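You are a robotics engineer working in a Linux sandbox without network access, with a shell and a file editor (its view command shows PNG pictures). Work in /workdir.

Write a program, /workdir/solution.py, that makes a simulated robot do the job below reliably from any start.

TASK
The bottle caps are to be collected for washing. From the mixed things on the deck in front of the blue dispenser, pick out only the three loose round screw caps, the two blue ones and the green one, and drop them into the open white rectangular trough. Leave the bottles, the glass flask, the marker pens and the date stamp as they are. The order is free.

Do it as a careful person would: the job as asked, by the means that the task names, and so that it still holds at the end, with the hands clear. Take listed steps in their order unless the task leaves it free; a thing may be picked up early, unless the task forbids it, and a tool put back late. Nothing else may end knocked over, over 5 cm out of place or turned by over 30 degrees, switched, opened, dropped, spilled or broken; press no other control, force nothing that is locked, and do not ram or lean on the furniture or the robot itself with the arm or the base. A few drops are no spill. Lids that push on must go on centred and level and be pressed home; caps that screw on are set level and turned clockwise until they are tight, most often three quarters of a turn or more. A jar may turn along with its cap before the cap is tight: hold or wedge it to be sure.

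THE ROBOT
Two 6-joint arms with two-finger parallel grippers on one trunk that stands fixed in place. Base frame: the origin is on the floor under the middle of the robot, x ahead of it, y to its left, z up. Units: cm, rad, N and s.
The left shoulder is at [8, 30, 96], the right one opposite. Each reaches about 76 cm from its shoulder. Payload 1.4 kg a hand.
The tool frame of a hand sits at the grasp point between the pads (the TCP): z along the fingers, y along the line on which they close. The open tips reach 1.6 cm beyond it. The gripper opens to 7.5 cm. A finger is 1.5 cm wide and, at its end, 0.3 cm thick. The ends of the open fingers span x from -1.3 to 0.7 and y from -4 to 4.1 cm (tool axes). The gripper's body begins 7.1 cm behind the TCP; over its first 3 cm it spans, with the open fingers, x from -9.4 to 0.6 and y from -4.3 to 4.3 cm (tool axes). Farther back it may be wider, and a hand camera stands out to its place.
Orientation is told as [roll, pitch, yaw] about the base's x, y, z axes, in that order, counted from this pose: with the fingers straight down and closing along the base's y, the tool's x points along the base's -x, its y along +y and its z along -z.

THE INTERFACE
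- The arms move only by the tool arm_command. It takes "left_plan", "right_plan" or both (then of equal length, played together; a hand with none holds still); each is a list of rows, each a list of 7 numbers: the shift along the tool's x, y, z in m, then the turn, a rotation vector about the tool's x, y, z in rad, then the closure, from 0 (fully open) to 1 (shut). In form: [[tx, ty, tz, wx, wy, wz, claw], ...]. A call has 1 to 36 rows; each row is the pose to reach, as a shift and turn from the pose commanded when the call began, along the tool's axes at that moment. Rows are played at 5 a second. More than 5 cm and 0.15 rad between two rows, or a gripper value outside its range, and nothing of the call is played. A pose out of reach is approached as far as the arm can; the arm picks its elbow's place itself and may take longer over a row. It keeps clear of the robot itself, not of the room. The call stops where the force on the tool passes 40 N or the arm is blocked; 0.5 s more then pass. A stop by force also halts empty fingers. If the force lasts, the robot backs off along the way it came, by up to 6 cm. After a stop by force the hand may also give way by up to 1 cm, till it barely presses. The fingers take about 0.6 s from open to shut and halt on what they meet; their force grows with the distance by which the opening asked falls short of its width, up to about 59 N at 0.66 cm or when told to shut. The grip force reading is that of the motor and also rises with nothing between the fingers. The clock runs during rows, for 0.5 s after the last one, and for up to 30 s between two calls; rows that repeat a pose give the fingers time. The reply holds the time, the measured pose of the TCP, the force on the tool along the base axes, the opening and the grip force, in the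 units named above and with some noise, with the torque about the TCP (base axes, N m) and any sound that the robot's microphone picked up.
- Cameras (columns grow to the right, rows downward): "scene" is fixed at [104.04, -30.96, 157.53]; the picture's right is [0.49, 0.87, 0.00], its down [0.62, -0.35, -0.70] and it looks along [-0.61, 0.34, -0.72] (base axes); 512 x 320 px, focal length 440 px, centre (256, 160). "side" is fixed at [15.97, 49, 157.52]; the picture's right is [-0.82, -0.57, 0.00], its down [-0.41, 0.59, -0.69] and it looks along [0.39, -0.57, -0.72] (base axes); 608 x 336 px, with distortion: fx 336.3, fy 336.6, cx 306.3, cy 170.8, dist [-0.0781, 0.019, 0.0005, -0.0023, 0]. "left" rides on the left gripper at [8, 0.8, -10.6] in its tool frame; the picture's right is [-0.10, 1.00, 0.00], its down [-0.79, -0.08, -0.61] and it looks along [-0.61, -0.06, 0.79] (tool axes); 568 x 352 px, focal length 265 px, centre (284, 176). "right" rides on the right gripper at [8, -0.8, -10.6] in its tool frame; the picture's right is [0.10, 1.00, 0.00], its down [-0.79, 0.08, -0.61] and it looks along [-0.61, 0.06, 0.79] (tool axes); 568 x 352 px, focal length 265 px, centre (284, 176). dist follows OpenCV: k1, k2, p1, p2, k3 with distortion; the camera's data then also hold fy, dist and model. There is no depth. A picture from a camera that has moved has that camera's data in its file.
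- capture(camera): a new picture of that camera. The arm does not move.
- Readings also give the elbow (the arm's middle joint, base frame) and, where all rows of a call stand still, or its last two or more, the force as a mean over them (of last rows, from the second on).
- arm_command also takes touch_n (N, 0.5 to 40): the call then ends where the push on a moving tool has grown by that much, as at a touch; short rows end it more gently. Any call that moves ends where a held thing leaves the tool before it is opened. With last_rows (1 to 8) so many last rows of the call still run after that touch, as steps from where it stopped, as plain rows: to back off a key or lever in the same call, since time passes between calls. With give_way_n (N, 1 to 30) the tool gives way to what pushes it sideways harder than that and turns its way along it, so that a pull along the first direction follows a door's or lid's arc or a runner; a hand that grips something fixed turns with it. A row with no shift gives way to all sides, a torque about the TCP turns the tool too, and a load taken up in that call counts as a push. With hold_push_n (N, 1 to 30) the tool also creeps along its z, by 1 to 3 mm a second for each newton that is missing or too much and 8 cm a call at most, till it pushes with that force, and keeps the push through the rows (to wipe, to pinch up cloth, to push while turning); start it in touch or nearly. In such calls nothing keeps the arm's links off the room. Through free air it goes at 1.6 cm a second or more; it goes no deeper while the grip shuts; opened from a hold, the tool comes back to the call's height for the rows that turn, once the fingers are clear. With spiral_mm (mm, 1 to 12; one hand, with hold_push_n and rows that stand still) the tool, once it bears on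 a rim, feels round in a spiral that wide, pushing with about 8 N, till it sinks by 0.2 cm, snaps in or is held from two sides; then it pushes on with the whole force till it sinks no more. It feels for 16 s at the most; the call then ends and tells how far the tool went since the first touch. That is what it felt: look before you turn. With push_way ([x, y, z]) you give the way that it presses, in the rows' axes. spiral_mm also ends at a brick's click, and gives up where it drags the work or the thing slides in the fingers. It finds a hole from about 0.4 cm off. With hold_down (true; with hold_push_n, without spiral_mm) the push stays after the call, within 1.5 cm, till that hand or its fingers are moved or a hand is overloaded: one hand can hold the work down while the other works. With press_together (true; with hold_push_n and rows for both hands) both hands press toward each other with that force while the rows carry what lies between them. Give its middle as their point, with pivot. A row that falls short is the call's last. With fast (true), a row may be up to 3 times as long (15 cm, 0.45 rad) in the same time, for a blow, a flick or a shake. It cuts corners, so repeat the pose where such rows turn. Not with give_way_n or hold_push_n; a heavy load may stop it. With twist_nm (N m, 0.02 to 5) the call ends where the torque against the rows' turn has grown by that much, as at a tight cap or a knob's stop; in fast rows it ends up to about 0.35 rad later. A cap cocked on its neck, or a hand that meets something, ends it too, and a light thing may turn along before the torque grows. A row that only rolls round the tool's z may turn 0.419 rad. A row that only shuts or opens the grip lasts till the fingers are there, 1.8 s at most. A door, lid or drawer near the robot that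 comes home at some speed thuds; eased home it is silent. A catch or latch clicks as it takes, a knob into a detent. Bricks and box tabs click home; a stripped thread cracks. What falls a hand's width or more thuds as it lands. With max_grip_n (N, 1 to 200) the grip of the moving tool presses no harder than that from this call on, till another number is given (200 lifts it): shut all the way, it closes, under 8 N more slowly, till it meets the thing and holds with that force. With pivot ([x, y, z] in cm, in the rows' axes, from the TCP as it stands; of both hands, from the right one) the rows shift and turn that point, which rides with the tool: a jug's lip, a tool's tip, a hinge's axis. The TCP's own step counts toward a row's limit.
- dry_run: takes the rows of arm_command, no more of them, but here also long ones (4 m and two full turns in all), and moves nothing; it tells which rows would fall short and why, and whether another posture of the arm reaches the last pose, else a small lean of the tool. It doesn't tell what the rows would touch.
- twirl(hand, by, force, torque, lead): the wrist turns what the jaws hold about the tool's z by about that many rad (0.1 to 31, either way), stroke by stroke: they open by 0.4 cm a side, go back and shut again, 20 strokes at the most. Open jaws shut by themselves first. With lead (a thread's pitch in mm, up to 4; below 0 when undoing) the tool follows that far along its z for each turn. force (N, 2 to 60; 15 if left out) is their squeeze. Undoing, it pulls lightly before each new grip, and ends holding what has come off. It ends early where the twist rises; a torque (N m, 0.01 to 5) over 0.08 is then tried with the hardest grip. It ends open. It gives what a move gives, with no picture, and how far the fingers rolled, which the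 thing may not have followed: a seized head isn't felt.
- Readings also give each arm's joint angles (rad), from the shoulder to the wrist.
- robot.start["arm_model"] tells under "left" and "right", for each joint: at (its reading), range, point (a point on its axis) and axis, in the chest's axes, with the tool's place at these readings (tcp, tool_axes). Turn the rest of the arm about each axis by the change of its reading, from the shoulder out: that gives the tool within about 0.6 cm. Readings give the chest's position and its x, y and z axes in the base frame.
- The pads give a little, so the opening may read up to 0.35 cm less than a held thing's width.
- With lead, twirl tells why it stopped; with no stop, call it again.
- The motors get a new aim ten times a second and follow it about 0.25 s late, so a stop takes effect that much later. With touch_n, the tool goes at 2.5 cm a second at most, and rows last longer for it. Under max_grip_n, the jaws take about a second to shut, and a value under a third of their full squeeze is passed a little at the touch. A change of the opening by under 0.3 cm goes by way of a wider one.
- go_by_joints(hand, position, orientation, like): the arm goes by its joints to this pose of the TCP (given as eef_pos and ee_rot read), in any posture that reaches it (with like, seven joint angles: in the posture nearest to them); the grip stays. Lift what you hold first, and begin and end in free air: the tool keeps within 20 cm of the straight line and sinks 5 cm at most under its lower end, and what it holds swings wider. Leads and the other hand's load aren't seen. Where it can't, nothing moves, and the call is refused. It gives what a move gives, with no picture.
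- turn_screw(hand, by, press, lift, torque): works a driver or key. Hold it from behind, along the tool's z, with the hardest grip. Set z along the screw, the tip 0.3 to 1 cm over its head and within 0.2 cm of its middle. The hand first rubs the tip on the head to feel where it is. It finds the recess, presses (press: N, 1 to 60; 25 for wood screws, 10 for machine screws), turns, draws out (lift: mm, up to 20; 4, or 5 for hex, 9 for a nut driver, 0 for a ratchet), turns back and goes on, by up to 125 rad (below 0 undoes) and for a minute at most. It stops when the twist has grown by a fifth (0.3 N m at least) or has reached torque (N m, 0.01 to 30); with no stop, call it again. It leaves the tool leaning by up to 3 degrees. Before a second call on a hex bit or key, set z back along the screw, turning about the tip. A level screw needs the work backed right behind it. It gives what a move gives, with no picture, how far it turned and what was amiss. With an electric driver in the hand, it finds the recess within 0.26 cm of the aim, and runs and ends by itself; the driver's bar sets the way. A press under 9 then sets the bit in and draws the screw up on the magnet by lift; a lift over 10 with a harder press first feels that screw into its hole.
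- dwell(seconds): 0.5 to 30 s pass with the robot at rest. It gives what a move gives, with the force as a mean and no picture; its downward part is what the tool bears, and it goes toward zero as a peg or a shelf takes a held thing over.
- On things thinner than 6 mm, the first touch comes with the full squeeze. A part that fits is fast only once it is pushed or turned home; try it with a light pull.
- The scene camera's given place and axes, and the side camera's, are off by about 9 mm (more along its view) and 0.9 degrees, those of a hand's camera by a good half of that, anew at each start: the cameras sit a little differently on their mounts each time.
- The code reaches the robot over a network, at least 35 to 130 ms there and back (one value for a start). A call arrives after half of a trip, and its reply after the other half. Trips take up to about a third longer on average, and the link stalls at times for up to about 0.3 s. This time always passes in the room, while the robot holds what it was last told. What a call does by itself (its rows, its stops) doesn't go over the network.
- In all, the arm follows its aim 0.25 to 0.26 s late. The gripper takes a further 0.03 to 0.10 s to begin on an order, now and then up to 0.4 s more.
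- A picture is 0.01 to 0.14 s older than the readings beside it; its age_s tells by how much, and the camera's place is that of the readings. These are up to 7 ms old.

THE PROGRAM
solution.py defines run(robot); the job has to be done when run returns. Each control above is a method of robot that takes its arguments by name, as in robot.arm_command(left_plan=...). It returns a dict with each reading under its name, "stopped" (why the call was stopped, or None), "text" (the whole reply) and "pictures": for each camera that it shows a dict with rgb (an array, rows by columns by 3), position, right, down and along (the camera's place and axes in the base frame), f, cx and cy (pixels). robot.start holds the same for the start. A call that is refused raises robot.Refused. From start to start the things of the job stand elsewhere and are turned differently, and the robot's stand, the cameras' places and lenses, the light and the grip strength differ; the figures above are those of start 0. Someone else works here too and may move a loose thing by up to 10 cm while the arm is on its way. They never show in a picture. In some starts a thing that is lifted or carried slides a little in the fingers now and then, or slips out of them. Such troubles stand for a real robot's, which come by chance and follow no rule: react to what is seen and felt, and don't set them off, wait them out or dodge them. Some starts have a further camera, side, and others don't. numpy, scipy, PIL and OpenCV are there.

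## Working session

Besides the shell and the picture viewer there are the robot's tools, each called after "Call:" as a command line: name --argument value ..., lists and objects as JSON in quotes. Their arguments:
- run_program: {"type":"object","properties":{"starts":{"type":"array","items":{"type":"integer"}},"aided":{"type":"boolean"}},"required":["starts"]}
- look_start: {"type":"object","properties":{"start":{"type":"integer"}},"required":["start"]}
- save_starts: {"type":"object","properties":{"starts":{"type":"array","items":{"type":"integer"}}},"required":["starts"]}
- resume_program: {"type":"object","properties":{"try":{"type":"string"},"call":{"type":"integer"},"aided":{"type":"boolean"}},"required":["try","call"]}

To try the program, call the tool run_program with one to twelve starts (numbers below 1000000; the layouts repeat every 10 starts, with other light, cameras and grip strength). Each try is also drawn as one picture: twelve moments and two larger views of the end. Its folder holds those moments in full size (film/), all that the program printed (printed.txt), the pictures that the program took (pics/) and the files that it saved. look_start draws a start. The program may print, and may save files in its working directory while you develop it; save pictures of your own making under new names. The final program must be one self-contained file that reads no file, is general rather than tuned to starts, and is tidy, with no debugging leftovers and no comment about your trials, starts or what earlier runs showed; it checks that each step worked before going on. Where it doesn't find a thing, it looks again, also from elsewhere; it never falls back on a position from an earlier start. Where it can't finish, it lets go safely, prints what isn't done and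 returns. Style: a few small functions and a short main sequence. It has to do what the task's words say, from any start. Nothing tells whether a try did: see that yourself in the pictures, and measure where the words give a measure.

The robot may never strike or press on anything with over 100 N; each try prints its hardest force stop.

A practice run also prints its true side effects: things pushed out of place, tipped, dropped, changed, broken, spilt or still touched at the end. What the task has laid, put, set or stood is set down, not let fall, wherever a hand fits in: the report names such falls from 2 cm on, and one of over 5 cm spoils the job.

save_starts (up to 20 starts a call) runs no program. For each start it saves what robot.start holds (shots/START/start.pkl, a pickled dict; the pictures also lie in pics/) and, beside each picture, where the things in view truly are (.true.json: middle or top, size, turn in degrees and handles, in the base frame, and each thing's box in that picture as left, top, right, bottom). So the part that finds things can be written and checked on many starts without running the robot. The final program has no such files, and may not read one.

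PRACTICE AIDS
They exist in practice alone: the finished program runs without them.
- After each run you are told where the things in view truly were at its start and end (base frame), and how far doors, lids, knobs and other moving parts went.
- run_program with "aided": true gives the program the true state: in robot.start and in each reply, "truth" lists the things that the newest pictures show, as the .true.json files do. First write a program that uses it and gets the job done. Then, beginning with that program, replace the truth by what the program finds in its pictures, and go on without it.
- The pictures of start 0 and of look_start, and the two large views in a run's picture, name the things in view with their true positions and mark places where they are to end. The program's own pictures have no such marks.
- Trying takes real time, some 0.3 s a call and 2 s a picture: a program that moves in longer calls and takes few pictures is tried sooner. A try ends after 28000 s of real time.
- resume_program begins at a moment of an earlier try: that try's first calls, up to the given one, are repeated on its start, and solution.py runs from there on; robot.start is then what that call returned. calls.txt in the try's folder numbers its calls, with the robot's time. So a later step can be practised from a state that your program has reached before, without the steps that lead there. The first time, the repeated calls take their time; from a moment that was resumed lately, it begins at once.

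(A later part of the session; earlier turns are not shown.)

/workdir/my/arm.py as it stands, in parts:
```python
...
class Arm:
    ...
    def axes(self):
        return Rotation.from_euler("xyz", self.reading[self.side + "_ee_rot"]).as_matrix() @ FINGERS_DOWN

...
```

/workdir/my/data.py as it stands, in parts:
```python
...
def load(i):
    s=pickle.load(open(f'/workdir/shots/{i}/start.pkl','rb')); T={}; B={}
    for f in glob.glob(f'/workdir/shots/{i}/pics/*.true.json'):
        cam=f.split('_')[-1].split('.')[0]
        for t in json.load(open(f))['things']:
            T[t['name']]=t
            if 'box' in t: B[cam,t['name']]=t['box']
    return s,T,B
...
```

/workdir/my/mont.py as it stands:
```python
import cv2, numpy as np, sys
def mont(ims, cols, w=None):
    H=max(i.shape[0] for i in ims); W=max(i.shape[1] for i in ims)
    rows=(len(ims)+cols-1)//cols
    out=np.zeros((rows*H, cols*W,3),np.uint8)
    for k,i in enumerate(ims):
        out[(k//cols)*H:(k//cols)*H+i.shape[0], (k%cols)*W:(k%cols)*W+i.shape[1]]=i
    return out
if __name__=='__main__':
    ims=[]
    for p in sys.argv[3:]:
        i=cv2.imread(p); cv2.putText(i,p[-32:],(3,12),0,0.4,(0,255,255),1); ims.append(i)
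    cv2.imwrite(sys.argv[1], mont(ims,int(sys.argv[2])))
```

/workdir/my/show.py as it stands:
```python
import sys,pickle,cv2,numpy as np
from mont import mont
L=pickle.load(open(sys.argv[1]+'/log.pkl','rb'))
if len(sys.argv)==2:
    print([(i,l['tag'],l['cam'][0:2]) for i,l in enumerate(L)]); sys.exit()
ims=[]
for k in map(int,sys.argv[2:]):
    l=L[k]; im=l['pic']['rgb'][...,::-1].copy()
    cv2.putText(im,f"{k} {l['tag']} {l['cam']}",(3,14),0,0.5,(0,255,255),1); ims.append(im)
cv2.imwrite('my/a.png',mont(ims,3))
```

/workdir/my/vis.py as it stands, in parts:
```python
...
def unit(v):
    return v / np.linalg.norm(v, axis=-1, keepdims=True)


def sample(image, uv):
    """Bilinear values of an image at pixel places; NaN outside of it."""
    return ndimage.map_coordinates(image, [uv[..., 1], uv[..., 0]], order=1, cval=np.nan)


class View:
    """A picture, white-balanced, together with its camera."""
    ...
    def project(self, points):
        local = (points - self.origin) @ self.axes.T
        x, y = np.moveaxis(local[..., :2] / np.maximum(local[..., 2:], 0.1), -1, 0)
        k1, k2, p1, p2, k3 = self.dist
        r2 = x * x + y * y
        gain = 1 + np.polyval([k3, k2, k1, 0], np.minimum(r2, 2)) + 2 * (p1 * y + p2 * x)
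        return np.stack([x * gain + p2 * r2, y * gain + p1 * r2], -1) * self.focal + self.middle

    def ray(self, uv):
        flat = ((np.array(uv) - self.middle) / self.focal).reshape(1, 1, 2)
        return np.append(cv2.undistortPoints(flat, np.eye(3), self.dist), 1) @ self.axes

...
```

View /workdir/my/b.png

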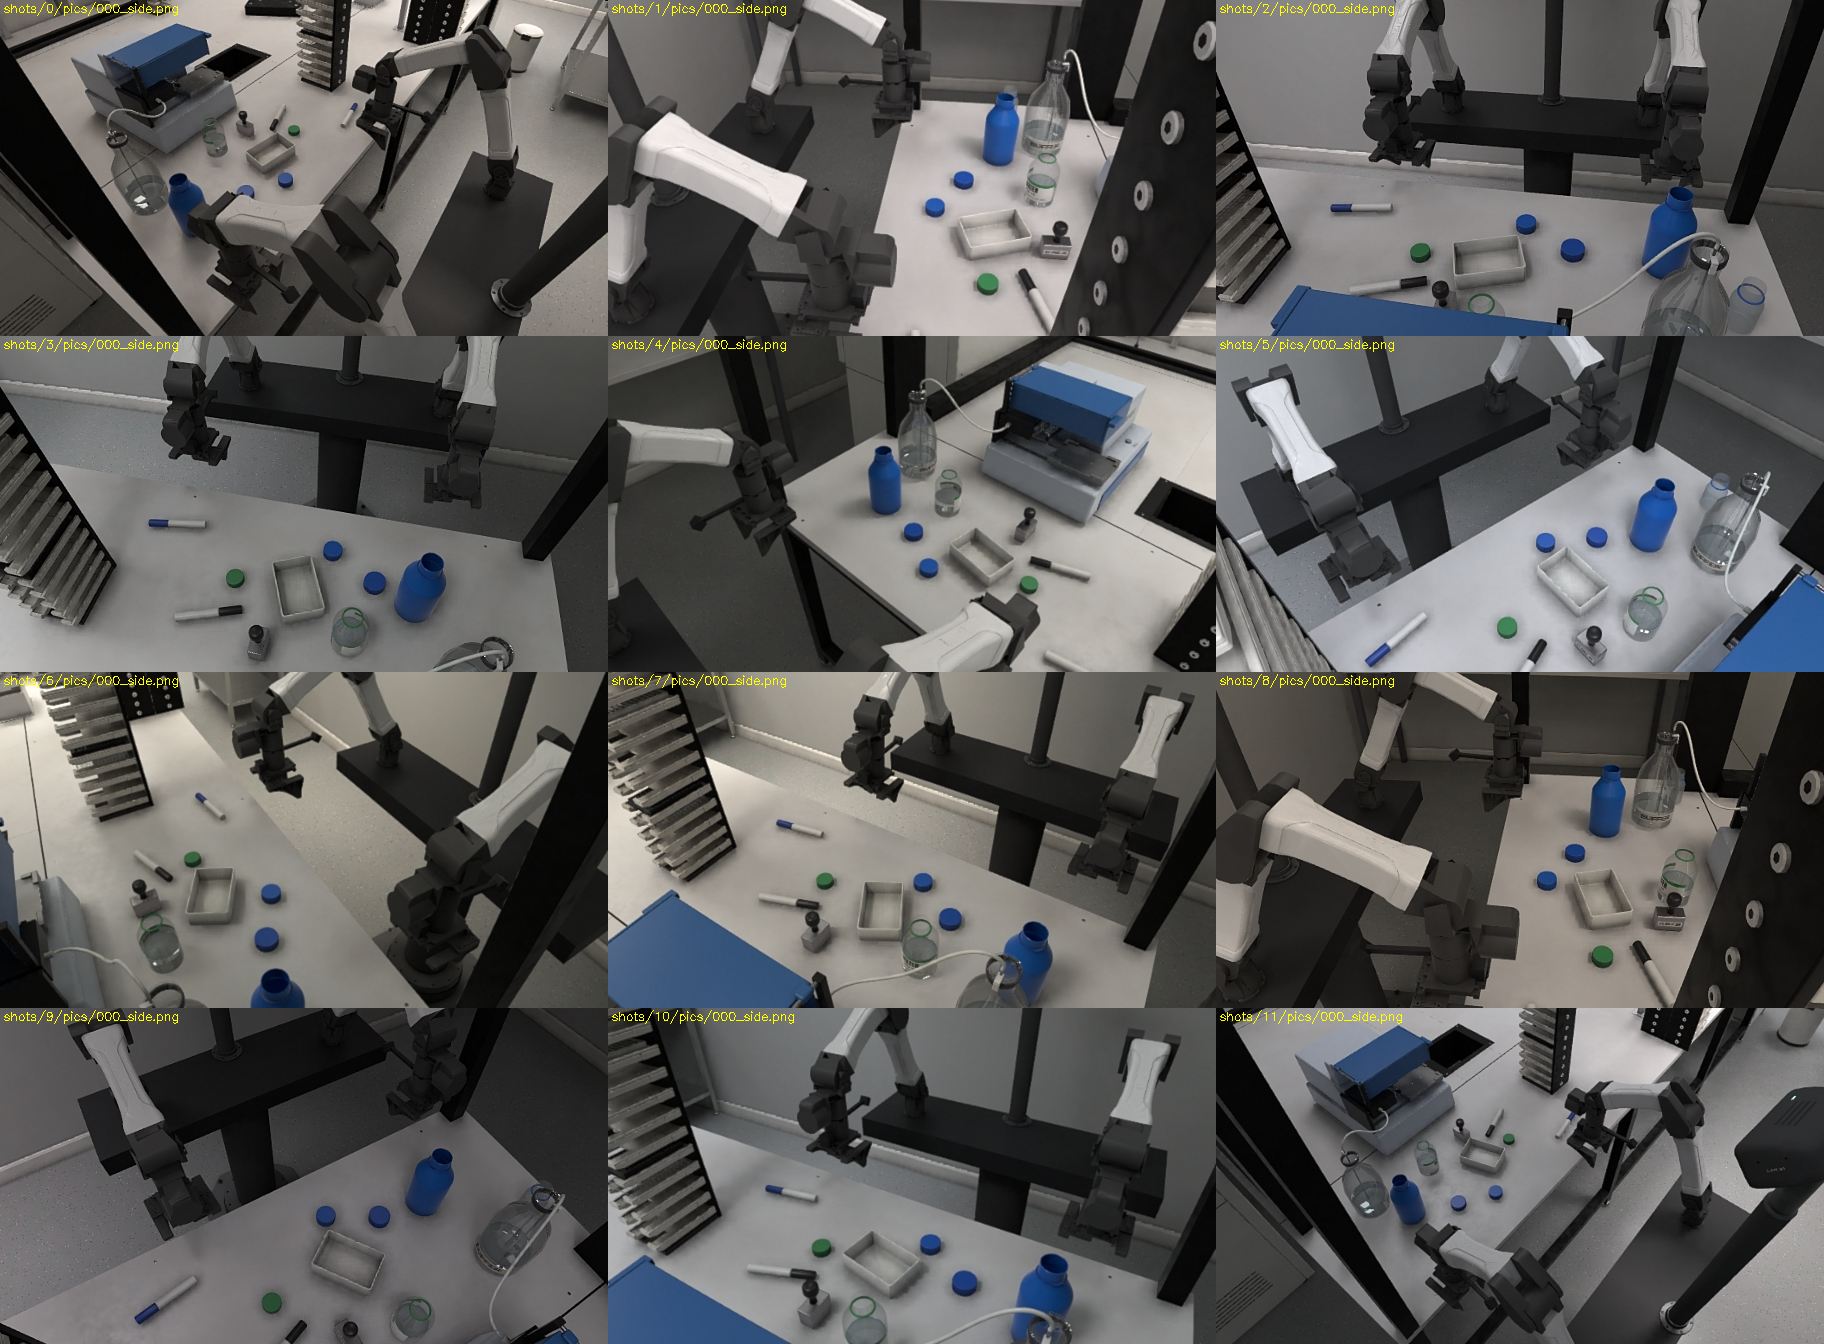

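View /workdir/my/a.png

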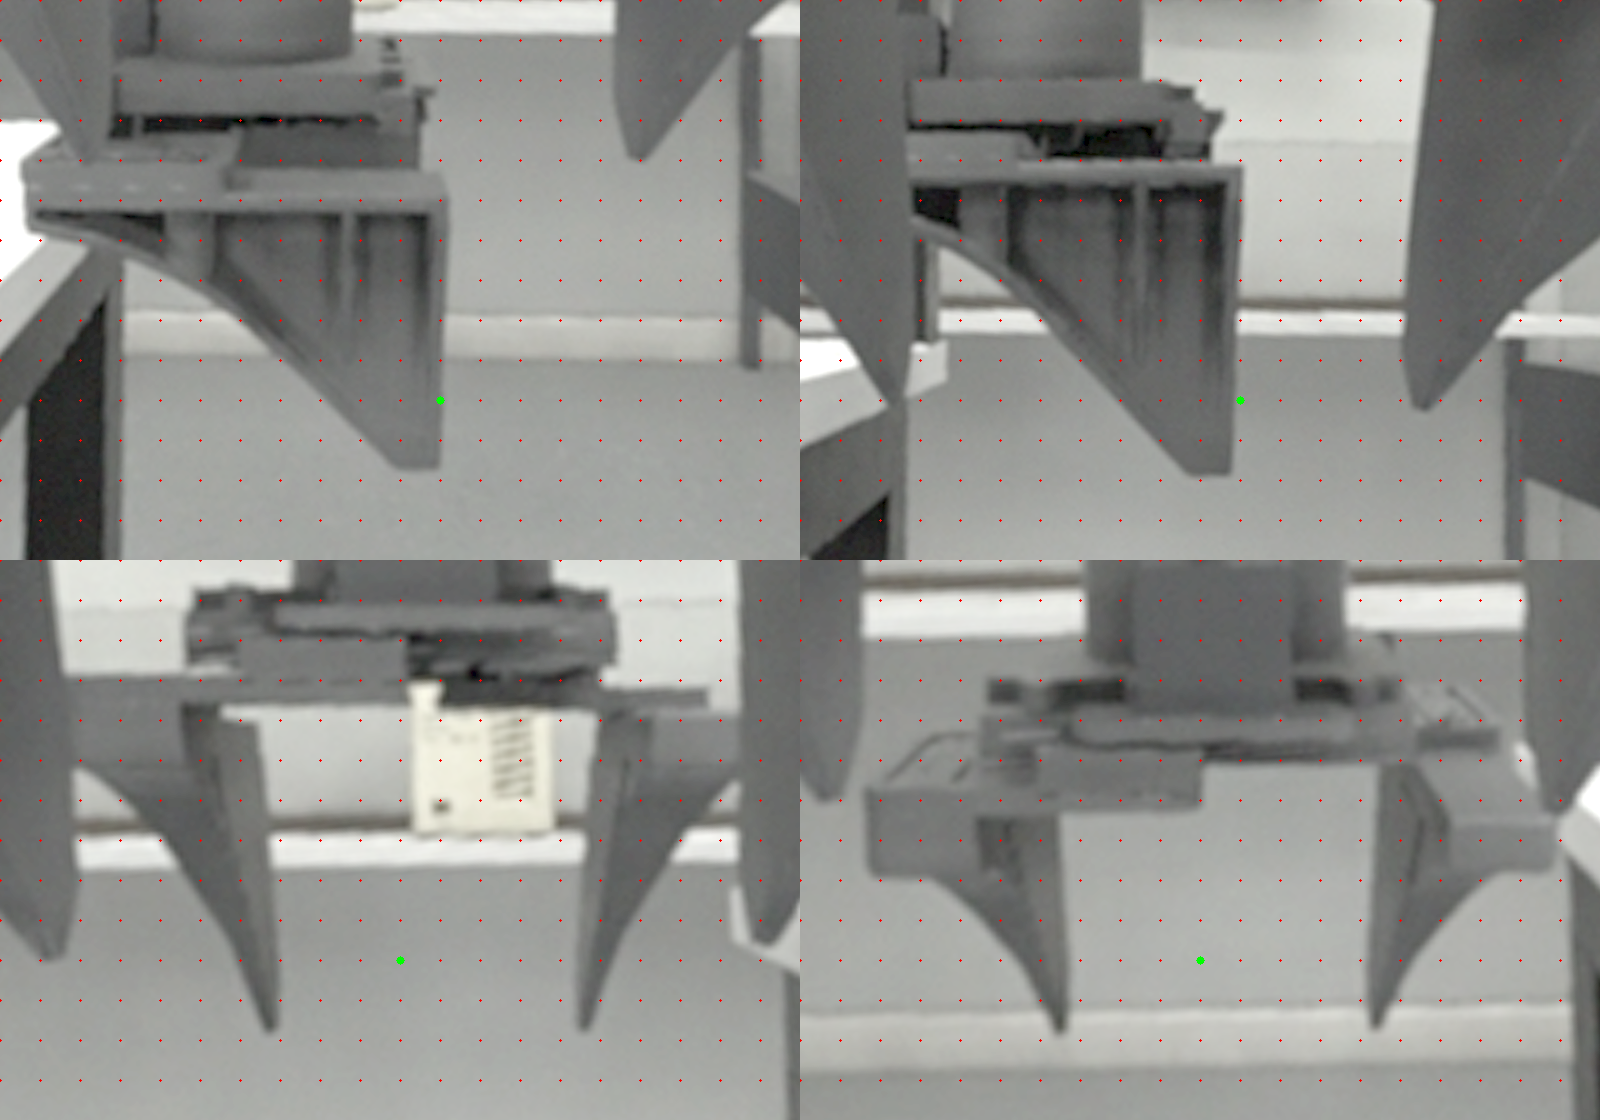

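```bash
cd /workdir && python3 my/show.py runs/010_start6 4 10 11 35 12 15 && cp my/a.png my/b.png && python3 my/show.py runs/010_start7 4 5 48 49 59 60
```

```text
(no output)
```

View /workdir/my/b.png

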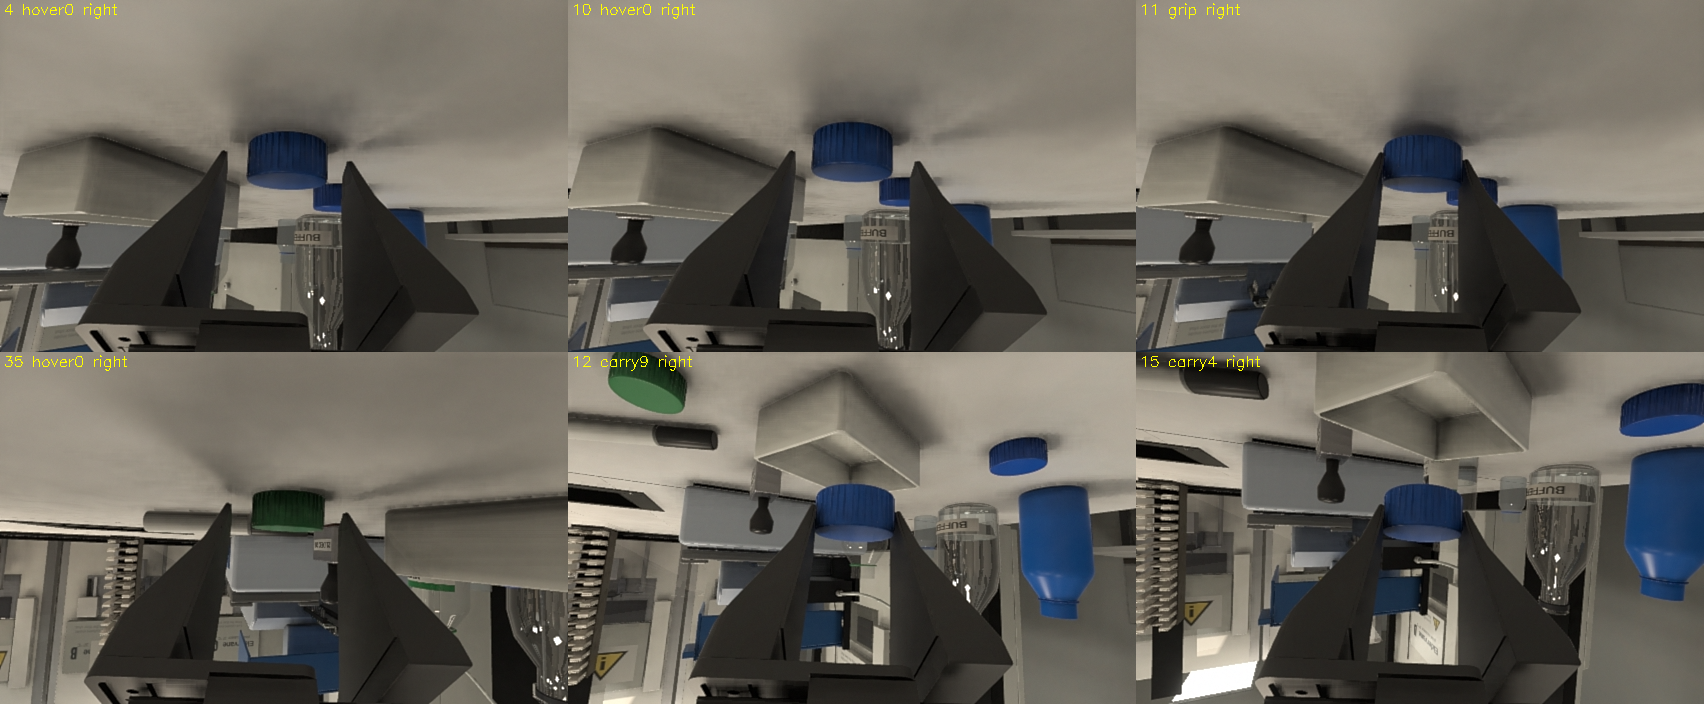

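View /workdir/my/a.png

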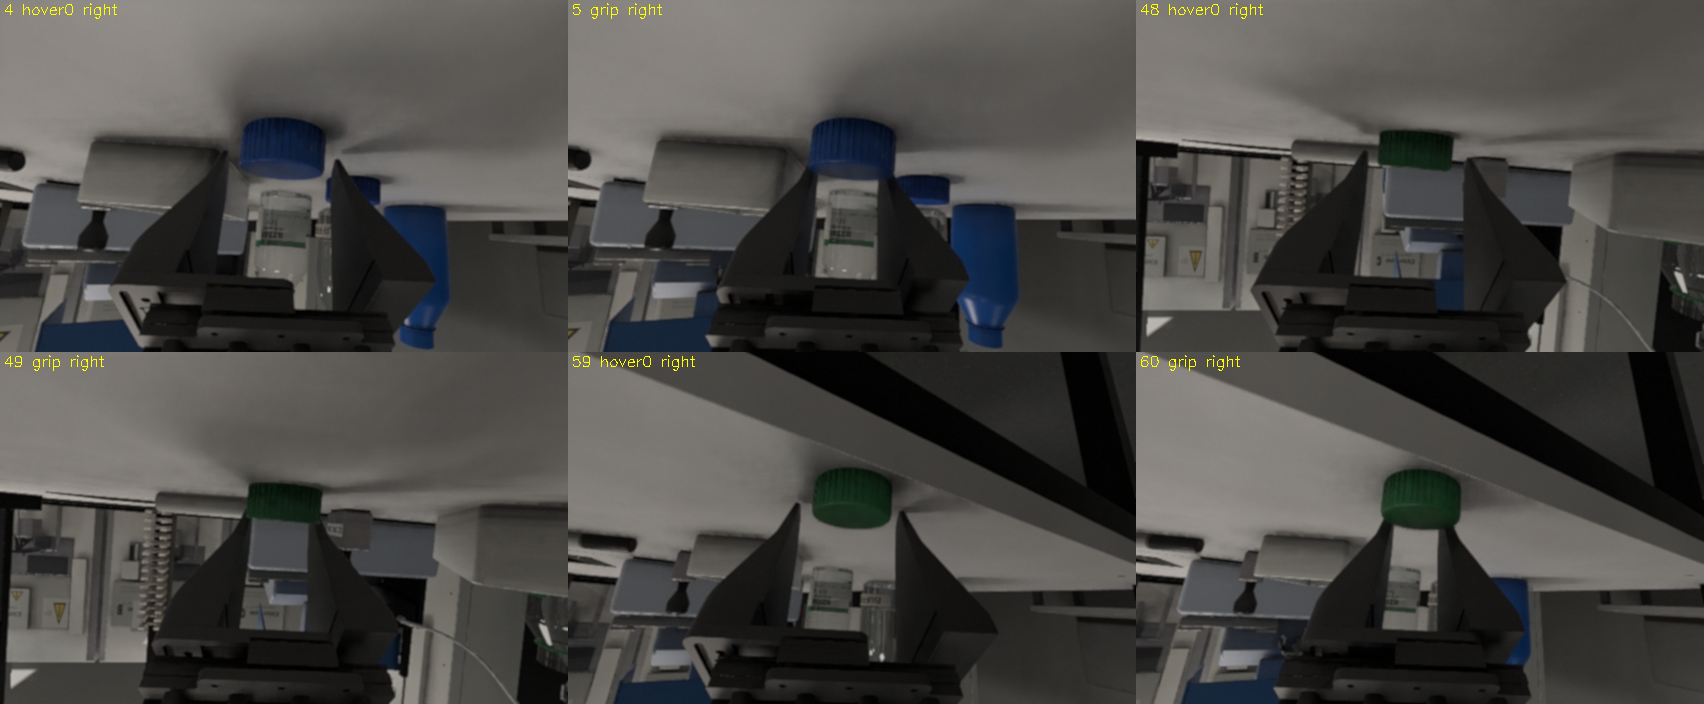

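```bash
cd /workdir && cat > my/tips.py <<'EOF'
from vis import *
import pickle,glob,sys
np.set_printoptions(precision=2,suppress=True,linewidth=200)
def find_tip(view, tip, root, reach=30):
    """The pixel of a dark fingertip near where it is expected, and its contrast."""
    uv, behind = view.project(np.array([tip, root]))
    along = unit(behind - uv); across = along[::-1]*[1,-1]
    span = np.arange(-reach, reach+.1, 0.5)
    grid = uv + np.stack(np.meshgrid(span, span), -1)
    light = np.log(cv2.GaussianBlur(view.grey,(0,0),0.7)+0.05)
    def probe(*offs): return np.array([sample(light, grid + a*along + b*across) for a,b in offs])
    inside = probe((2,0),(5,0),(10,0),(16,0),(24,0))
    outside = probe((-2,0),(-5,0),(2,6),(2,-6),(10,11),(10,-11))
    score = np.nan_to_num(outside.min(0)-inside.max(0)+outside.mean(0)-inside.mean(0))
    at = np.unravel_index(score.argmax(), score.shape)
    return grid[at], score[at]
def mount(view, place, axes, opening):
    A=[];b=[];S=[];U=[]
    for s in (-1,1):
        tip = place + axes@[0.65, s*(opening/2+0.15), 1.6]
        root = place + axes@[0.3, s*(opening/2+0.4), 0]
        uv,sc = find_tip(view,tip,root); r=unit(view.ray(uv)); P=np.eye(3)-np.outer(r,r)
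        A.append(P); b.append(P@(tip-view.origin)); S.append(sc); U.append(uv)
    d,res=np.linalg.lstsq(np.vstack(A),np.hstack(b),rcond=None)[:2]
    return axes.T@d, np.sqrt(res[0]), min(S), U
if __name__=='__main__':
  crops=[]
  for f in sorted(glob.glob('/workdir/runs/010*/log.pkl')+glob.glob('/workdir/runs/008*/log.pkl')):
    L=pickle.load(open(f,'rb'))
    for side in ('left','right'):
        D=[]
        for i,l in enumerate(L):
            if l['cam']==side and l['tag'].startswith('hover'):
                v=View(l['pic']); d,res,sc,U=mount(v,l['place'],l['axes'],l['opening']); D.append([*d,res,sc,l['opening']])
                if len(D) in(1,3):
                    for u in U:
                        c=cv2.getRectSubPix(l['pic']['rgb'][...,::-1].copy(),(41,41),tuple(map(float,u))); c=cv2.resize(np.clip(c*1.5,0,255).astype(np.uint8),None,fx=4,fy=4,interpolation=cv2.INTER_CUBIC); cv2.circle(c,(82,82),2,(0,0,255),-1); crops.append(c)
                cam=l['axes'].T@(v.origin-l['place'])
        if D:
            D=np.array(D); m=np.median(D,0); e=np.linalg.norm(D[:,:3]-m[:3],axis=1)
            print(f[-18:-8],side,'cam',cam,v.focal[0].round(),'med',m,'dev',e)
  from mont import mont
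  cv2.imwrite('/workdir/my/a.png',mont(crops,12))
EOF
python3 my/tips.py
```

```text
008_start0 left cam [  7.94   0.74 -10.63] 265.0 med [ 1.16  0.25 -0.62  0.05  1.83  7.07] dev [0.05 0.06 0.27 0.02]
008_start0 right cam [  7.97  -0.8  -10.65] 265.0 med [-0.18  0.33  0.16  0.06  1.64  7.45] dev [0.03 0.19 0.23 3.58 0.1  0.15 0.12]
008_start3 left cam [  7.98   0.74 -10.65] 265.0 med [ 0.04 -0.83  0.13  0.04  1.86  7.  ] dev [0.08 0.13 0.07 0.21 0.09 0.17 0.03 0.09]
008_start3 right cam [  7.99  -0.8  -10.67] 265.0 med [ 0.39  0.18 -0.25  0.08  1.35  7.48] dev [0.03 0.12 0.2 ]
010_start1 left cam [  7.96   0.74 -10.61] 265.0 med [ 0.61  0.02 -0.66  0.01  2.28  7.51] dev [0.05 0.05 0.02]
010_start1 right cam [  7.98  -0.85 -10.65] 265.0 med [-0.11  0.28  0.29  0.02  1.19  7.46] dev [0.09 0.2  0.02 0.26 0.1  0.05 0.06]
010_start2 left cam [  7.92   0.8  -10.58] 265.0 med [-0.1  -0.47  0.28  0.03  1.63  7.51] dev [0.02 0.08 0.13]
010_start2 right cam [  7.89  -0.81 -10.58] 265.0 med [-0.12  0.32  0.27  0.06  1.43  7.5 ] dev [0.06 0.05 0.06 0.14 0.03 0.17]
010_start4 left cam [  7.94   0.79 -10.59] 265.0 med [ 0.08 -0.07  0.23  0.1   1.85  7.05] dev [0.03 0.03 0.01 0.05]
010_start4 right cam [  7.93  -0.78 -10.58] 265.0 med [-0.35 -0.17  0.58  0.06  1.84  7.47] dev [0.14 0.26 0.18 0.13 0.   0.05 3.72 1.49 0.07]
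010_start5 left cam [  7.96   0.81 -10.61] 265.0 med [ 0.51 -0.25 -0.5   0.03  1.71  7.49] dev [0.01 0.01 0.08 0.16 0.16 0.11]
010_start5 right cam [  7.92  -0.72 -10.62] 265.0 med [0.79 0.09 0.22 0.01 1.99 6.65] dev [0.02 0.01 0.06 0.13]
010_start6 left cam [  7.94   0.77 -10.56] 265.0 med [ 0.7   0.09 -0.41  0.05  1.93  7.04] dev [0.16 0.11 0.13 0.13]
010_start6 right cam [  7.96  -0.84 -10.59] 265.0 med [ 0.4  -0.1   0.59  0.03  1.45  7.47] dev [0.09 0.31 0.12 0.09 0.26 0.1  0.11 0.1  2.94 0.1  0.07 3.02 0.09 0.04 3.22 0.05]
010_start7 left cam [  8.09   0.75 -10.65] 265.0 med [ 0.4  -0.64 -0.6   0.04  1.44  7.48] dev [0.15 0.12 0.09]
010_start7 right cam [  7.89  -0.74 -10.52] 265.0 med [ 1.32 -0.01 -0.88  0.04  1.29  7.49] dev [0.08 0.47 0.25 0.07 0.09 0.02 0.04 0.03 2.95 0.26 0.15 0.14 2.95 0.19 0.2  0.04 0.11 0.21 0.2 ]
010_start8 left cam [  7.97   0.75 -10.64] 265.0 med [-0.43 -0.08  0.32  0.04  1.51  7.05] dev [0.01 0.03 0.1  0.09]
010_start8 right cam [  8.03  -0.76 -10.65] 265.0 med [ 0.55 -0.03 -0.02  0.08  1.21  7.46] dev [0.07 0.14 0.09 0.05 0.11 0.1 ]
010_start9 right cam [  7.92  -0.84 -10.62] 265.0 med [ 0.35  0.08 -0.71  0.03  1.57  7.49] dev [0.08 0.02 0.17 3.14 0.16 0.08 0.01 0.01 0.27 0.18]
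```

View /workdir/my/a.png

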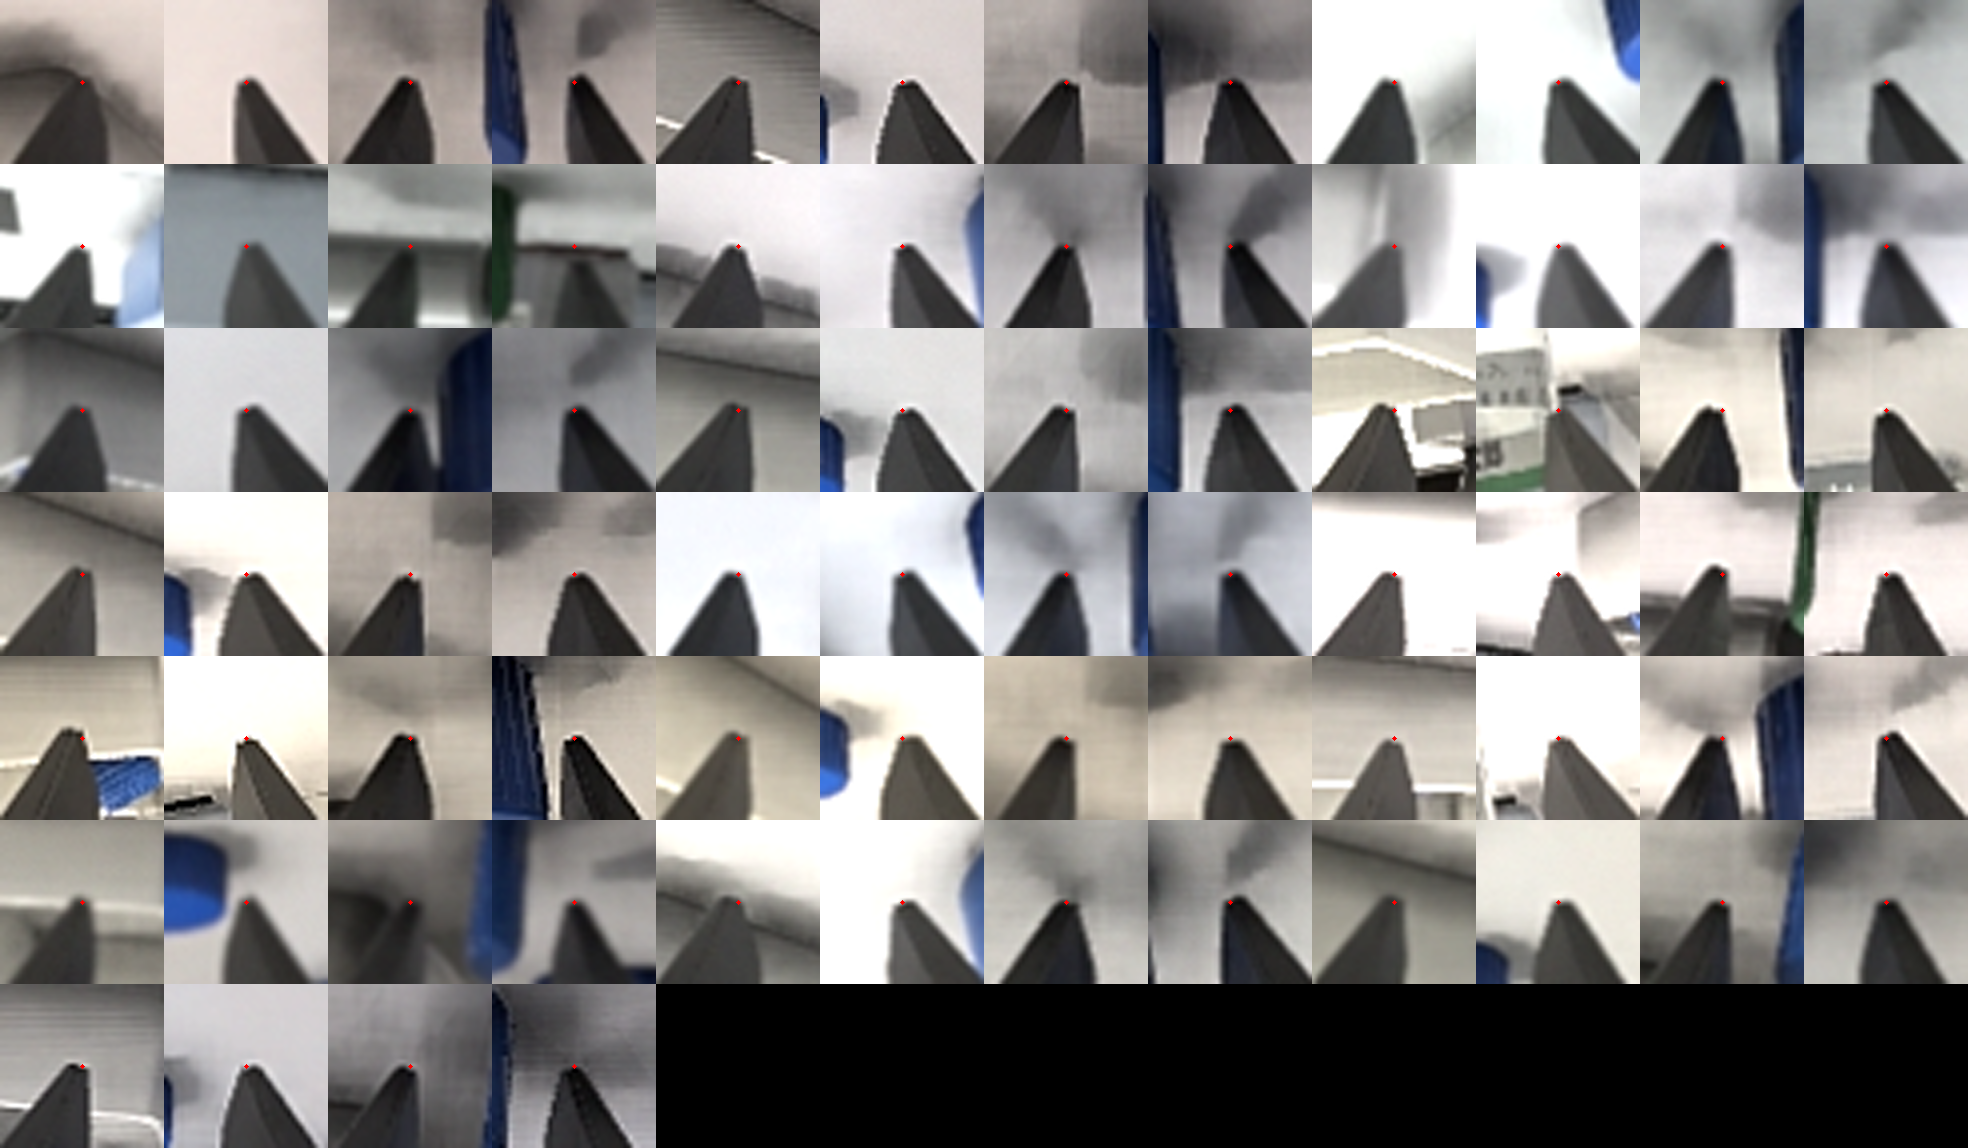

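```bash
cd /workdir && cat > my/z.py <<'EOF'
from vis import *
import pickle,glob,sys
from mont import mont
ims=[]
for f in sorted(glob.glob('/workdir/runs/010*/log.pkl')+glob.glob('/workdir/runs/008*/log.pkl')):
    L=pickle.load(open(f,'rb'))
    c=[l for l in L if l['cam']==l['side'] and l['tag']=='carry9']
    for l in (c[0],c[-1]):
        im=l['pic']['rgb'][:220,60:510,::-1].copy(); cv2.putText(im,f[-18:-8]+l['tag'],(3,14),0,0.5,(0,255,255),1); ims.append(im)
cv2.imwrite('/workdir/my/a.png',mont(ims,4))
EOF
python3 my/z.py
```

```text
Traceback (most recent call last):
  File "/workdir/my/z.py", line 8, in <module>
    for l in (c[0],c[-1]):
              ~^^^
IndexError: list index out of range
```

View /workdir/my/a.png

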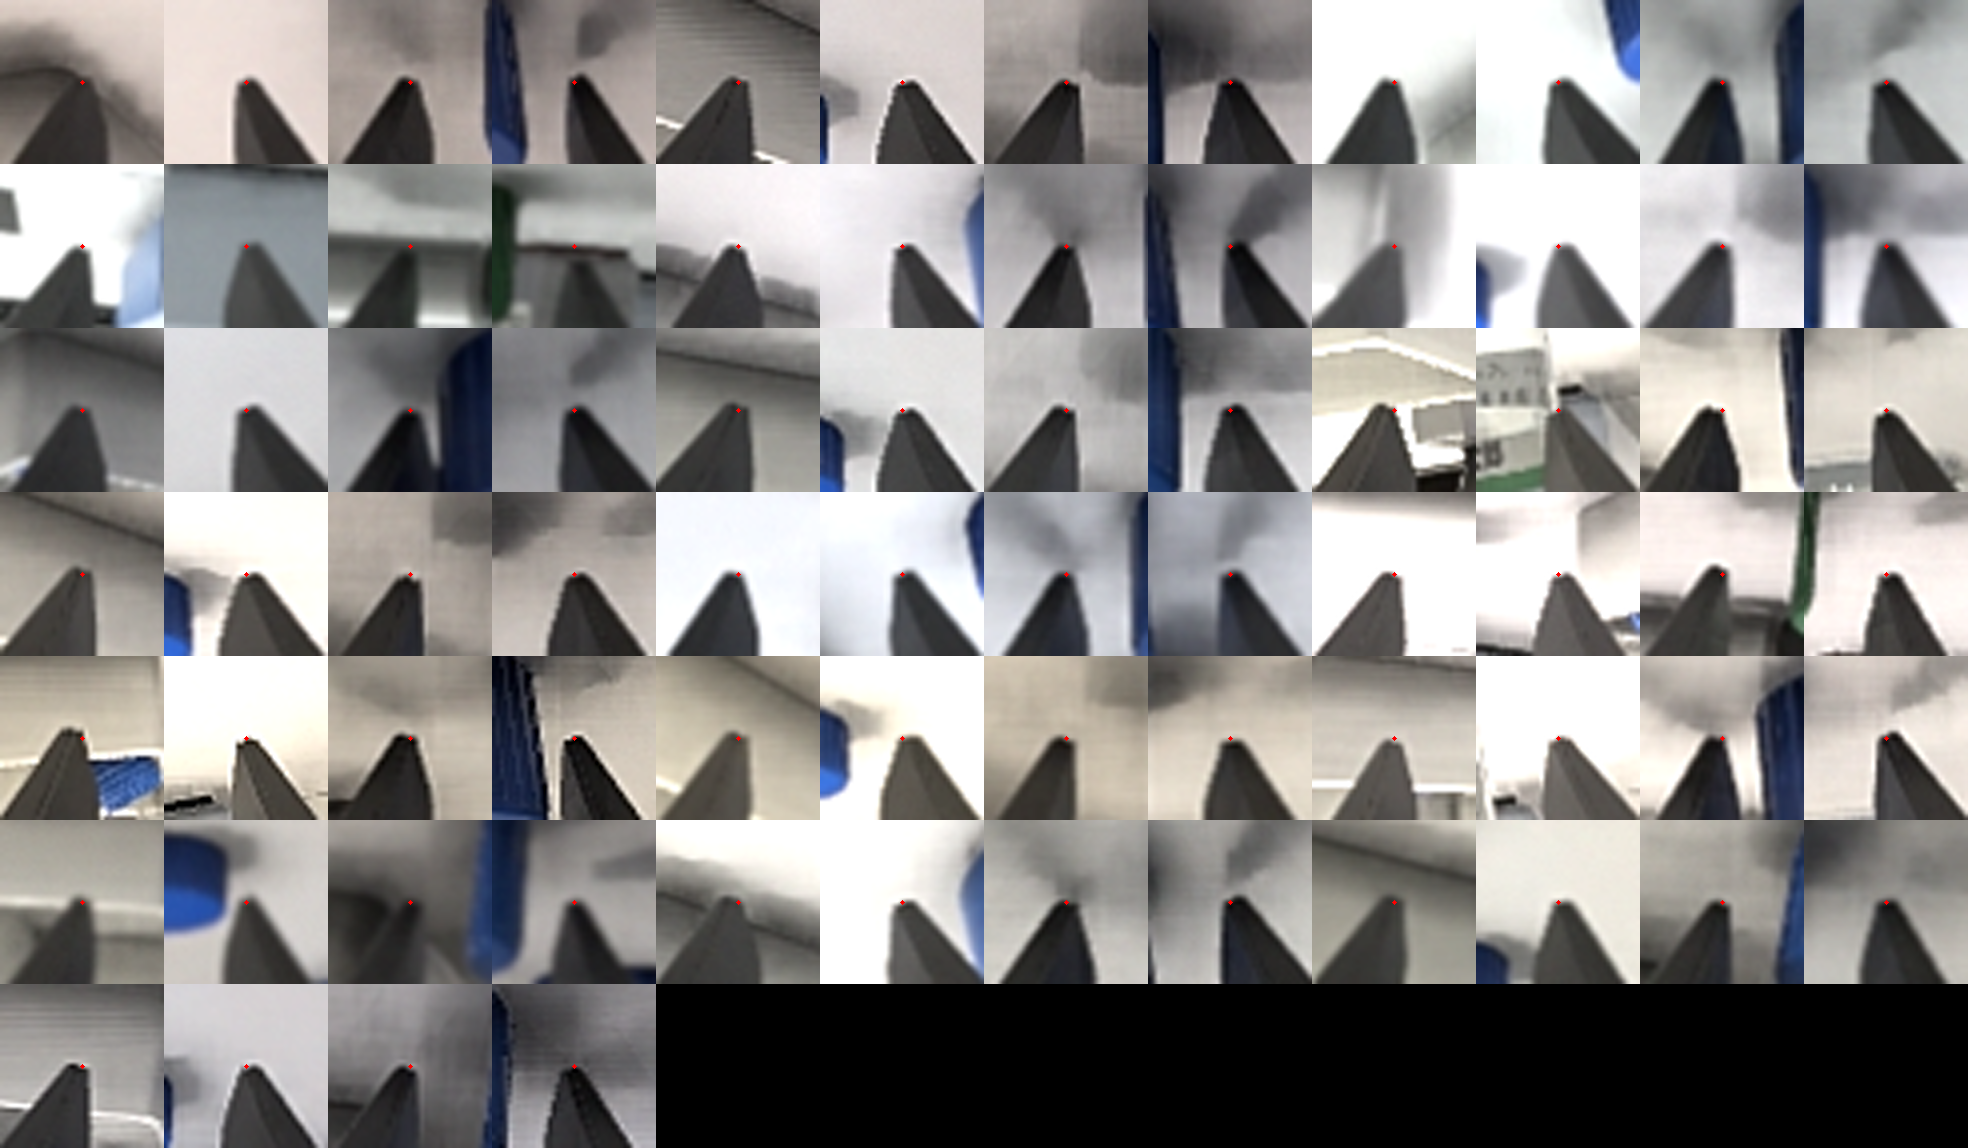

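```bash
cd /workdir && sed -i "s#+glob.glob('/workdir/runs/008\*/log.pkl')##" my/z.py && python3 my/z.py
```

```text
(no output)
```

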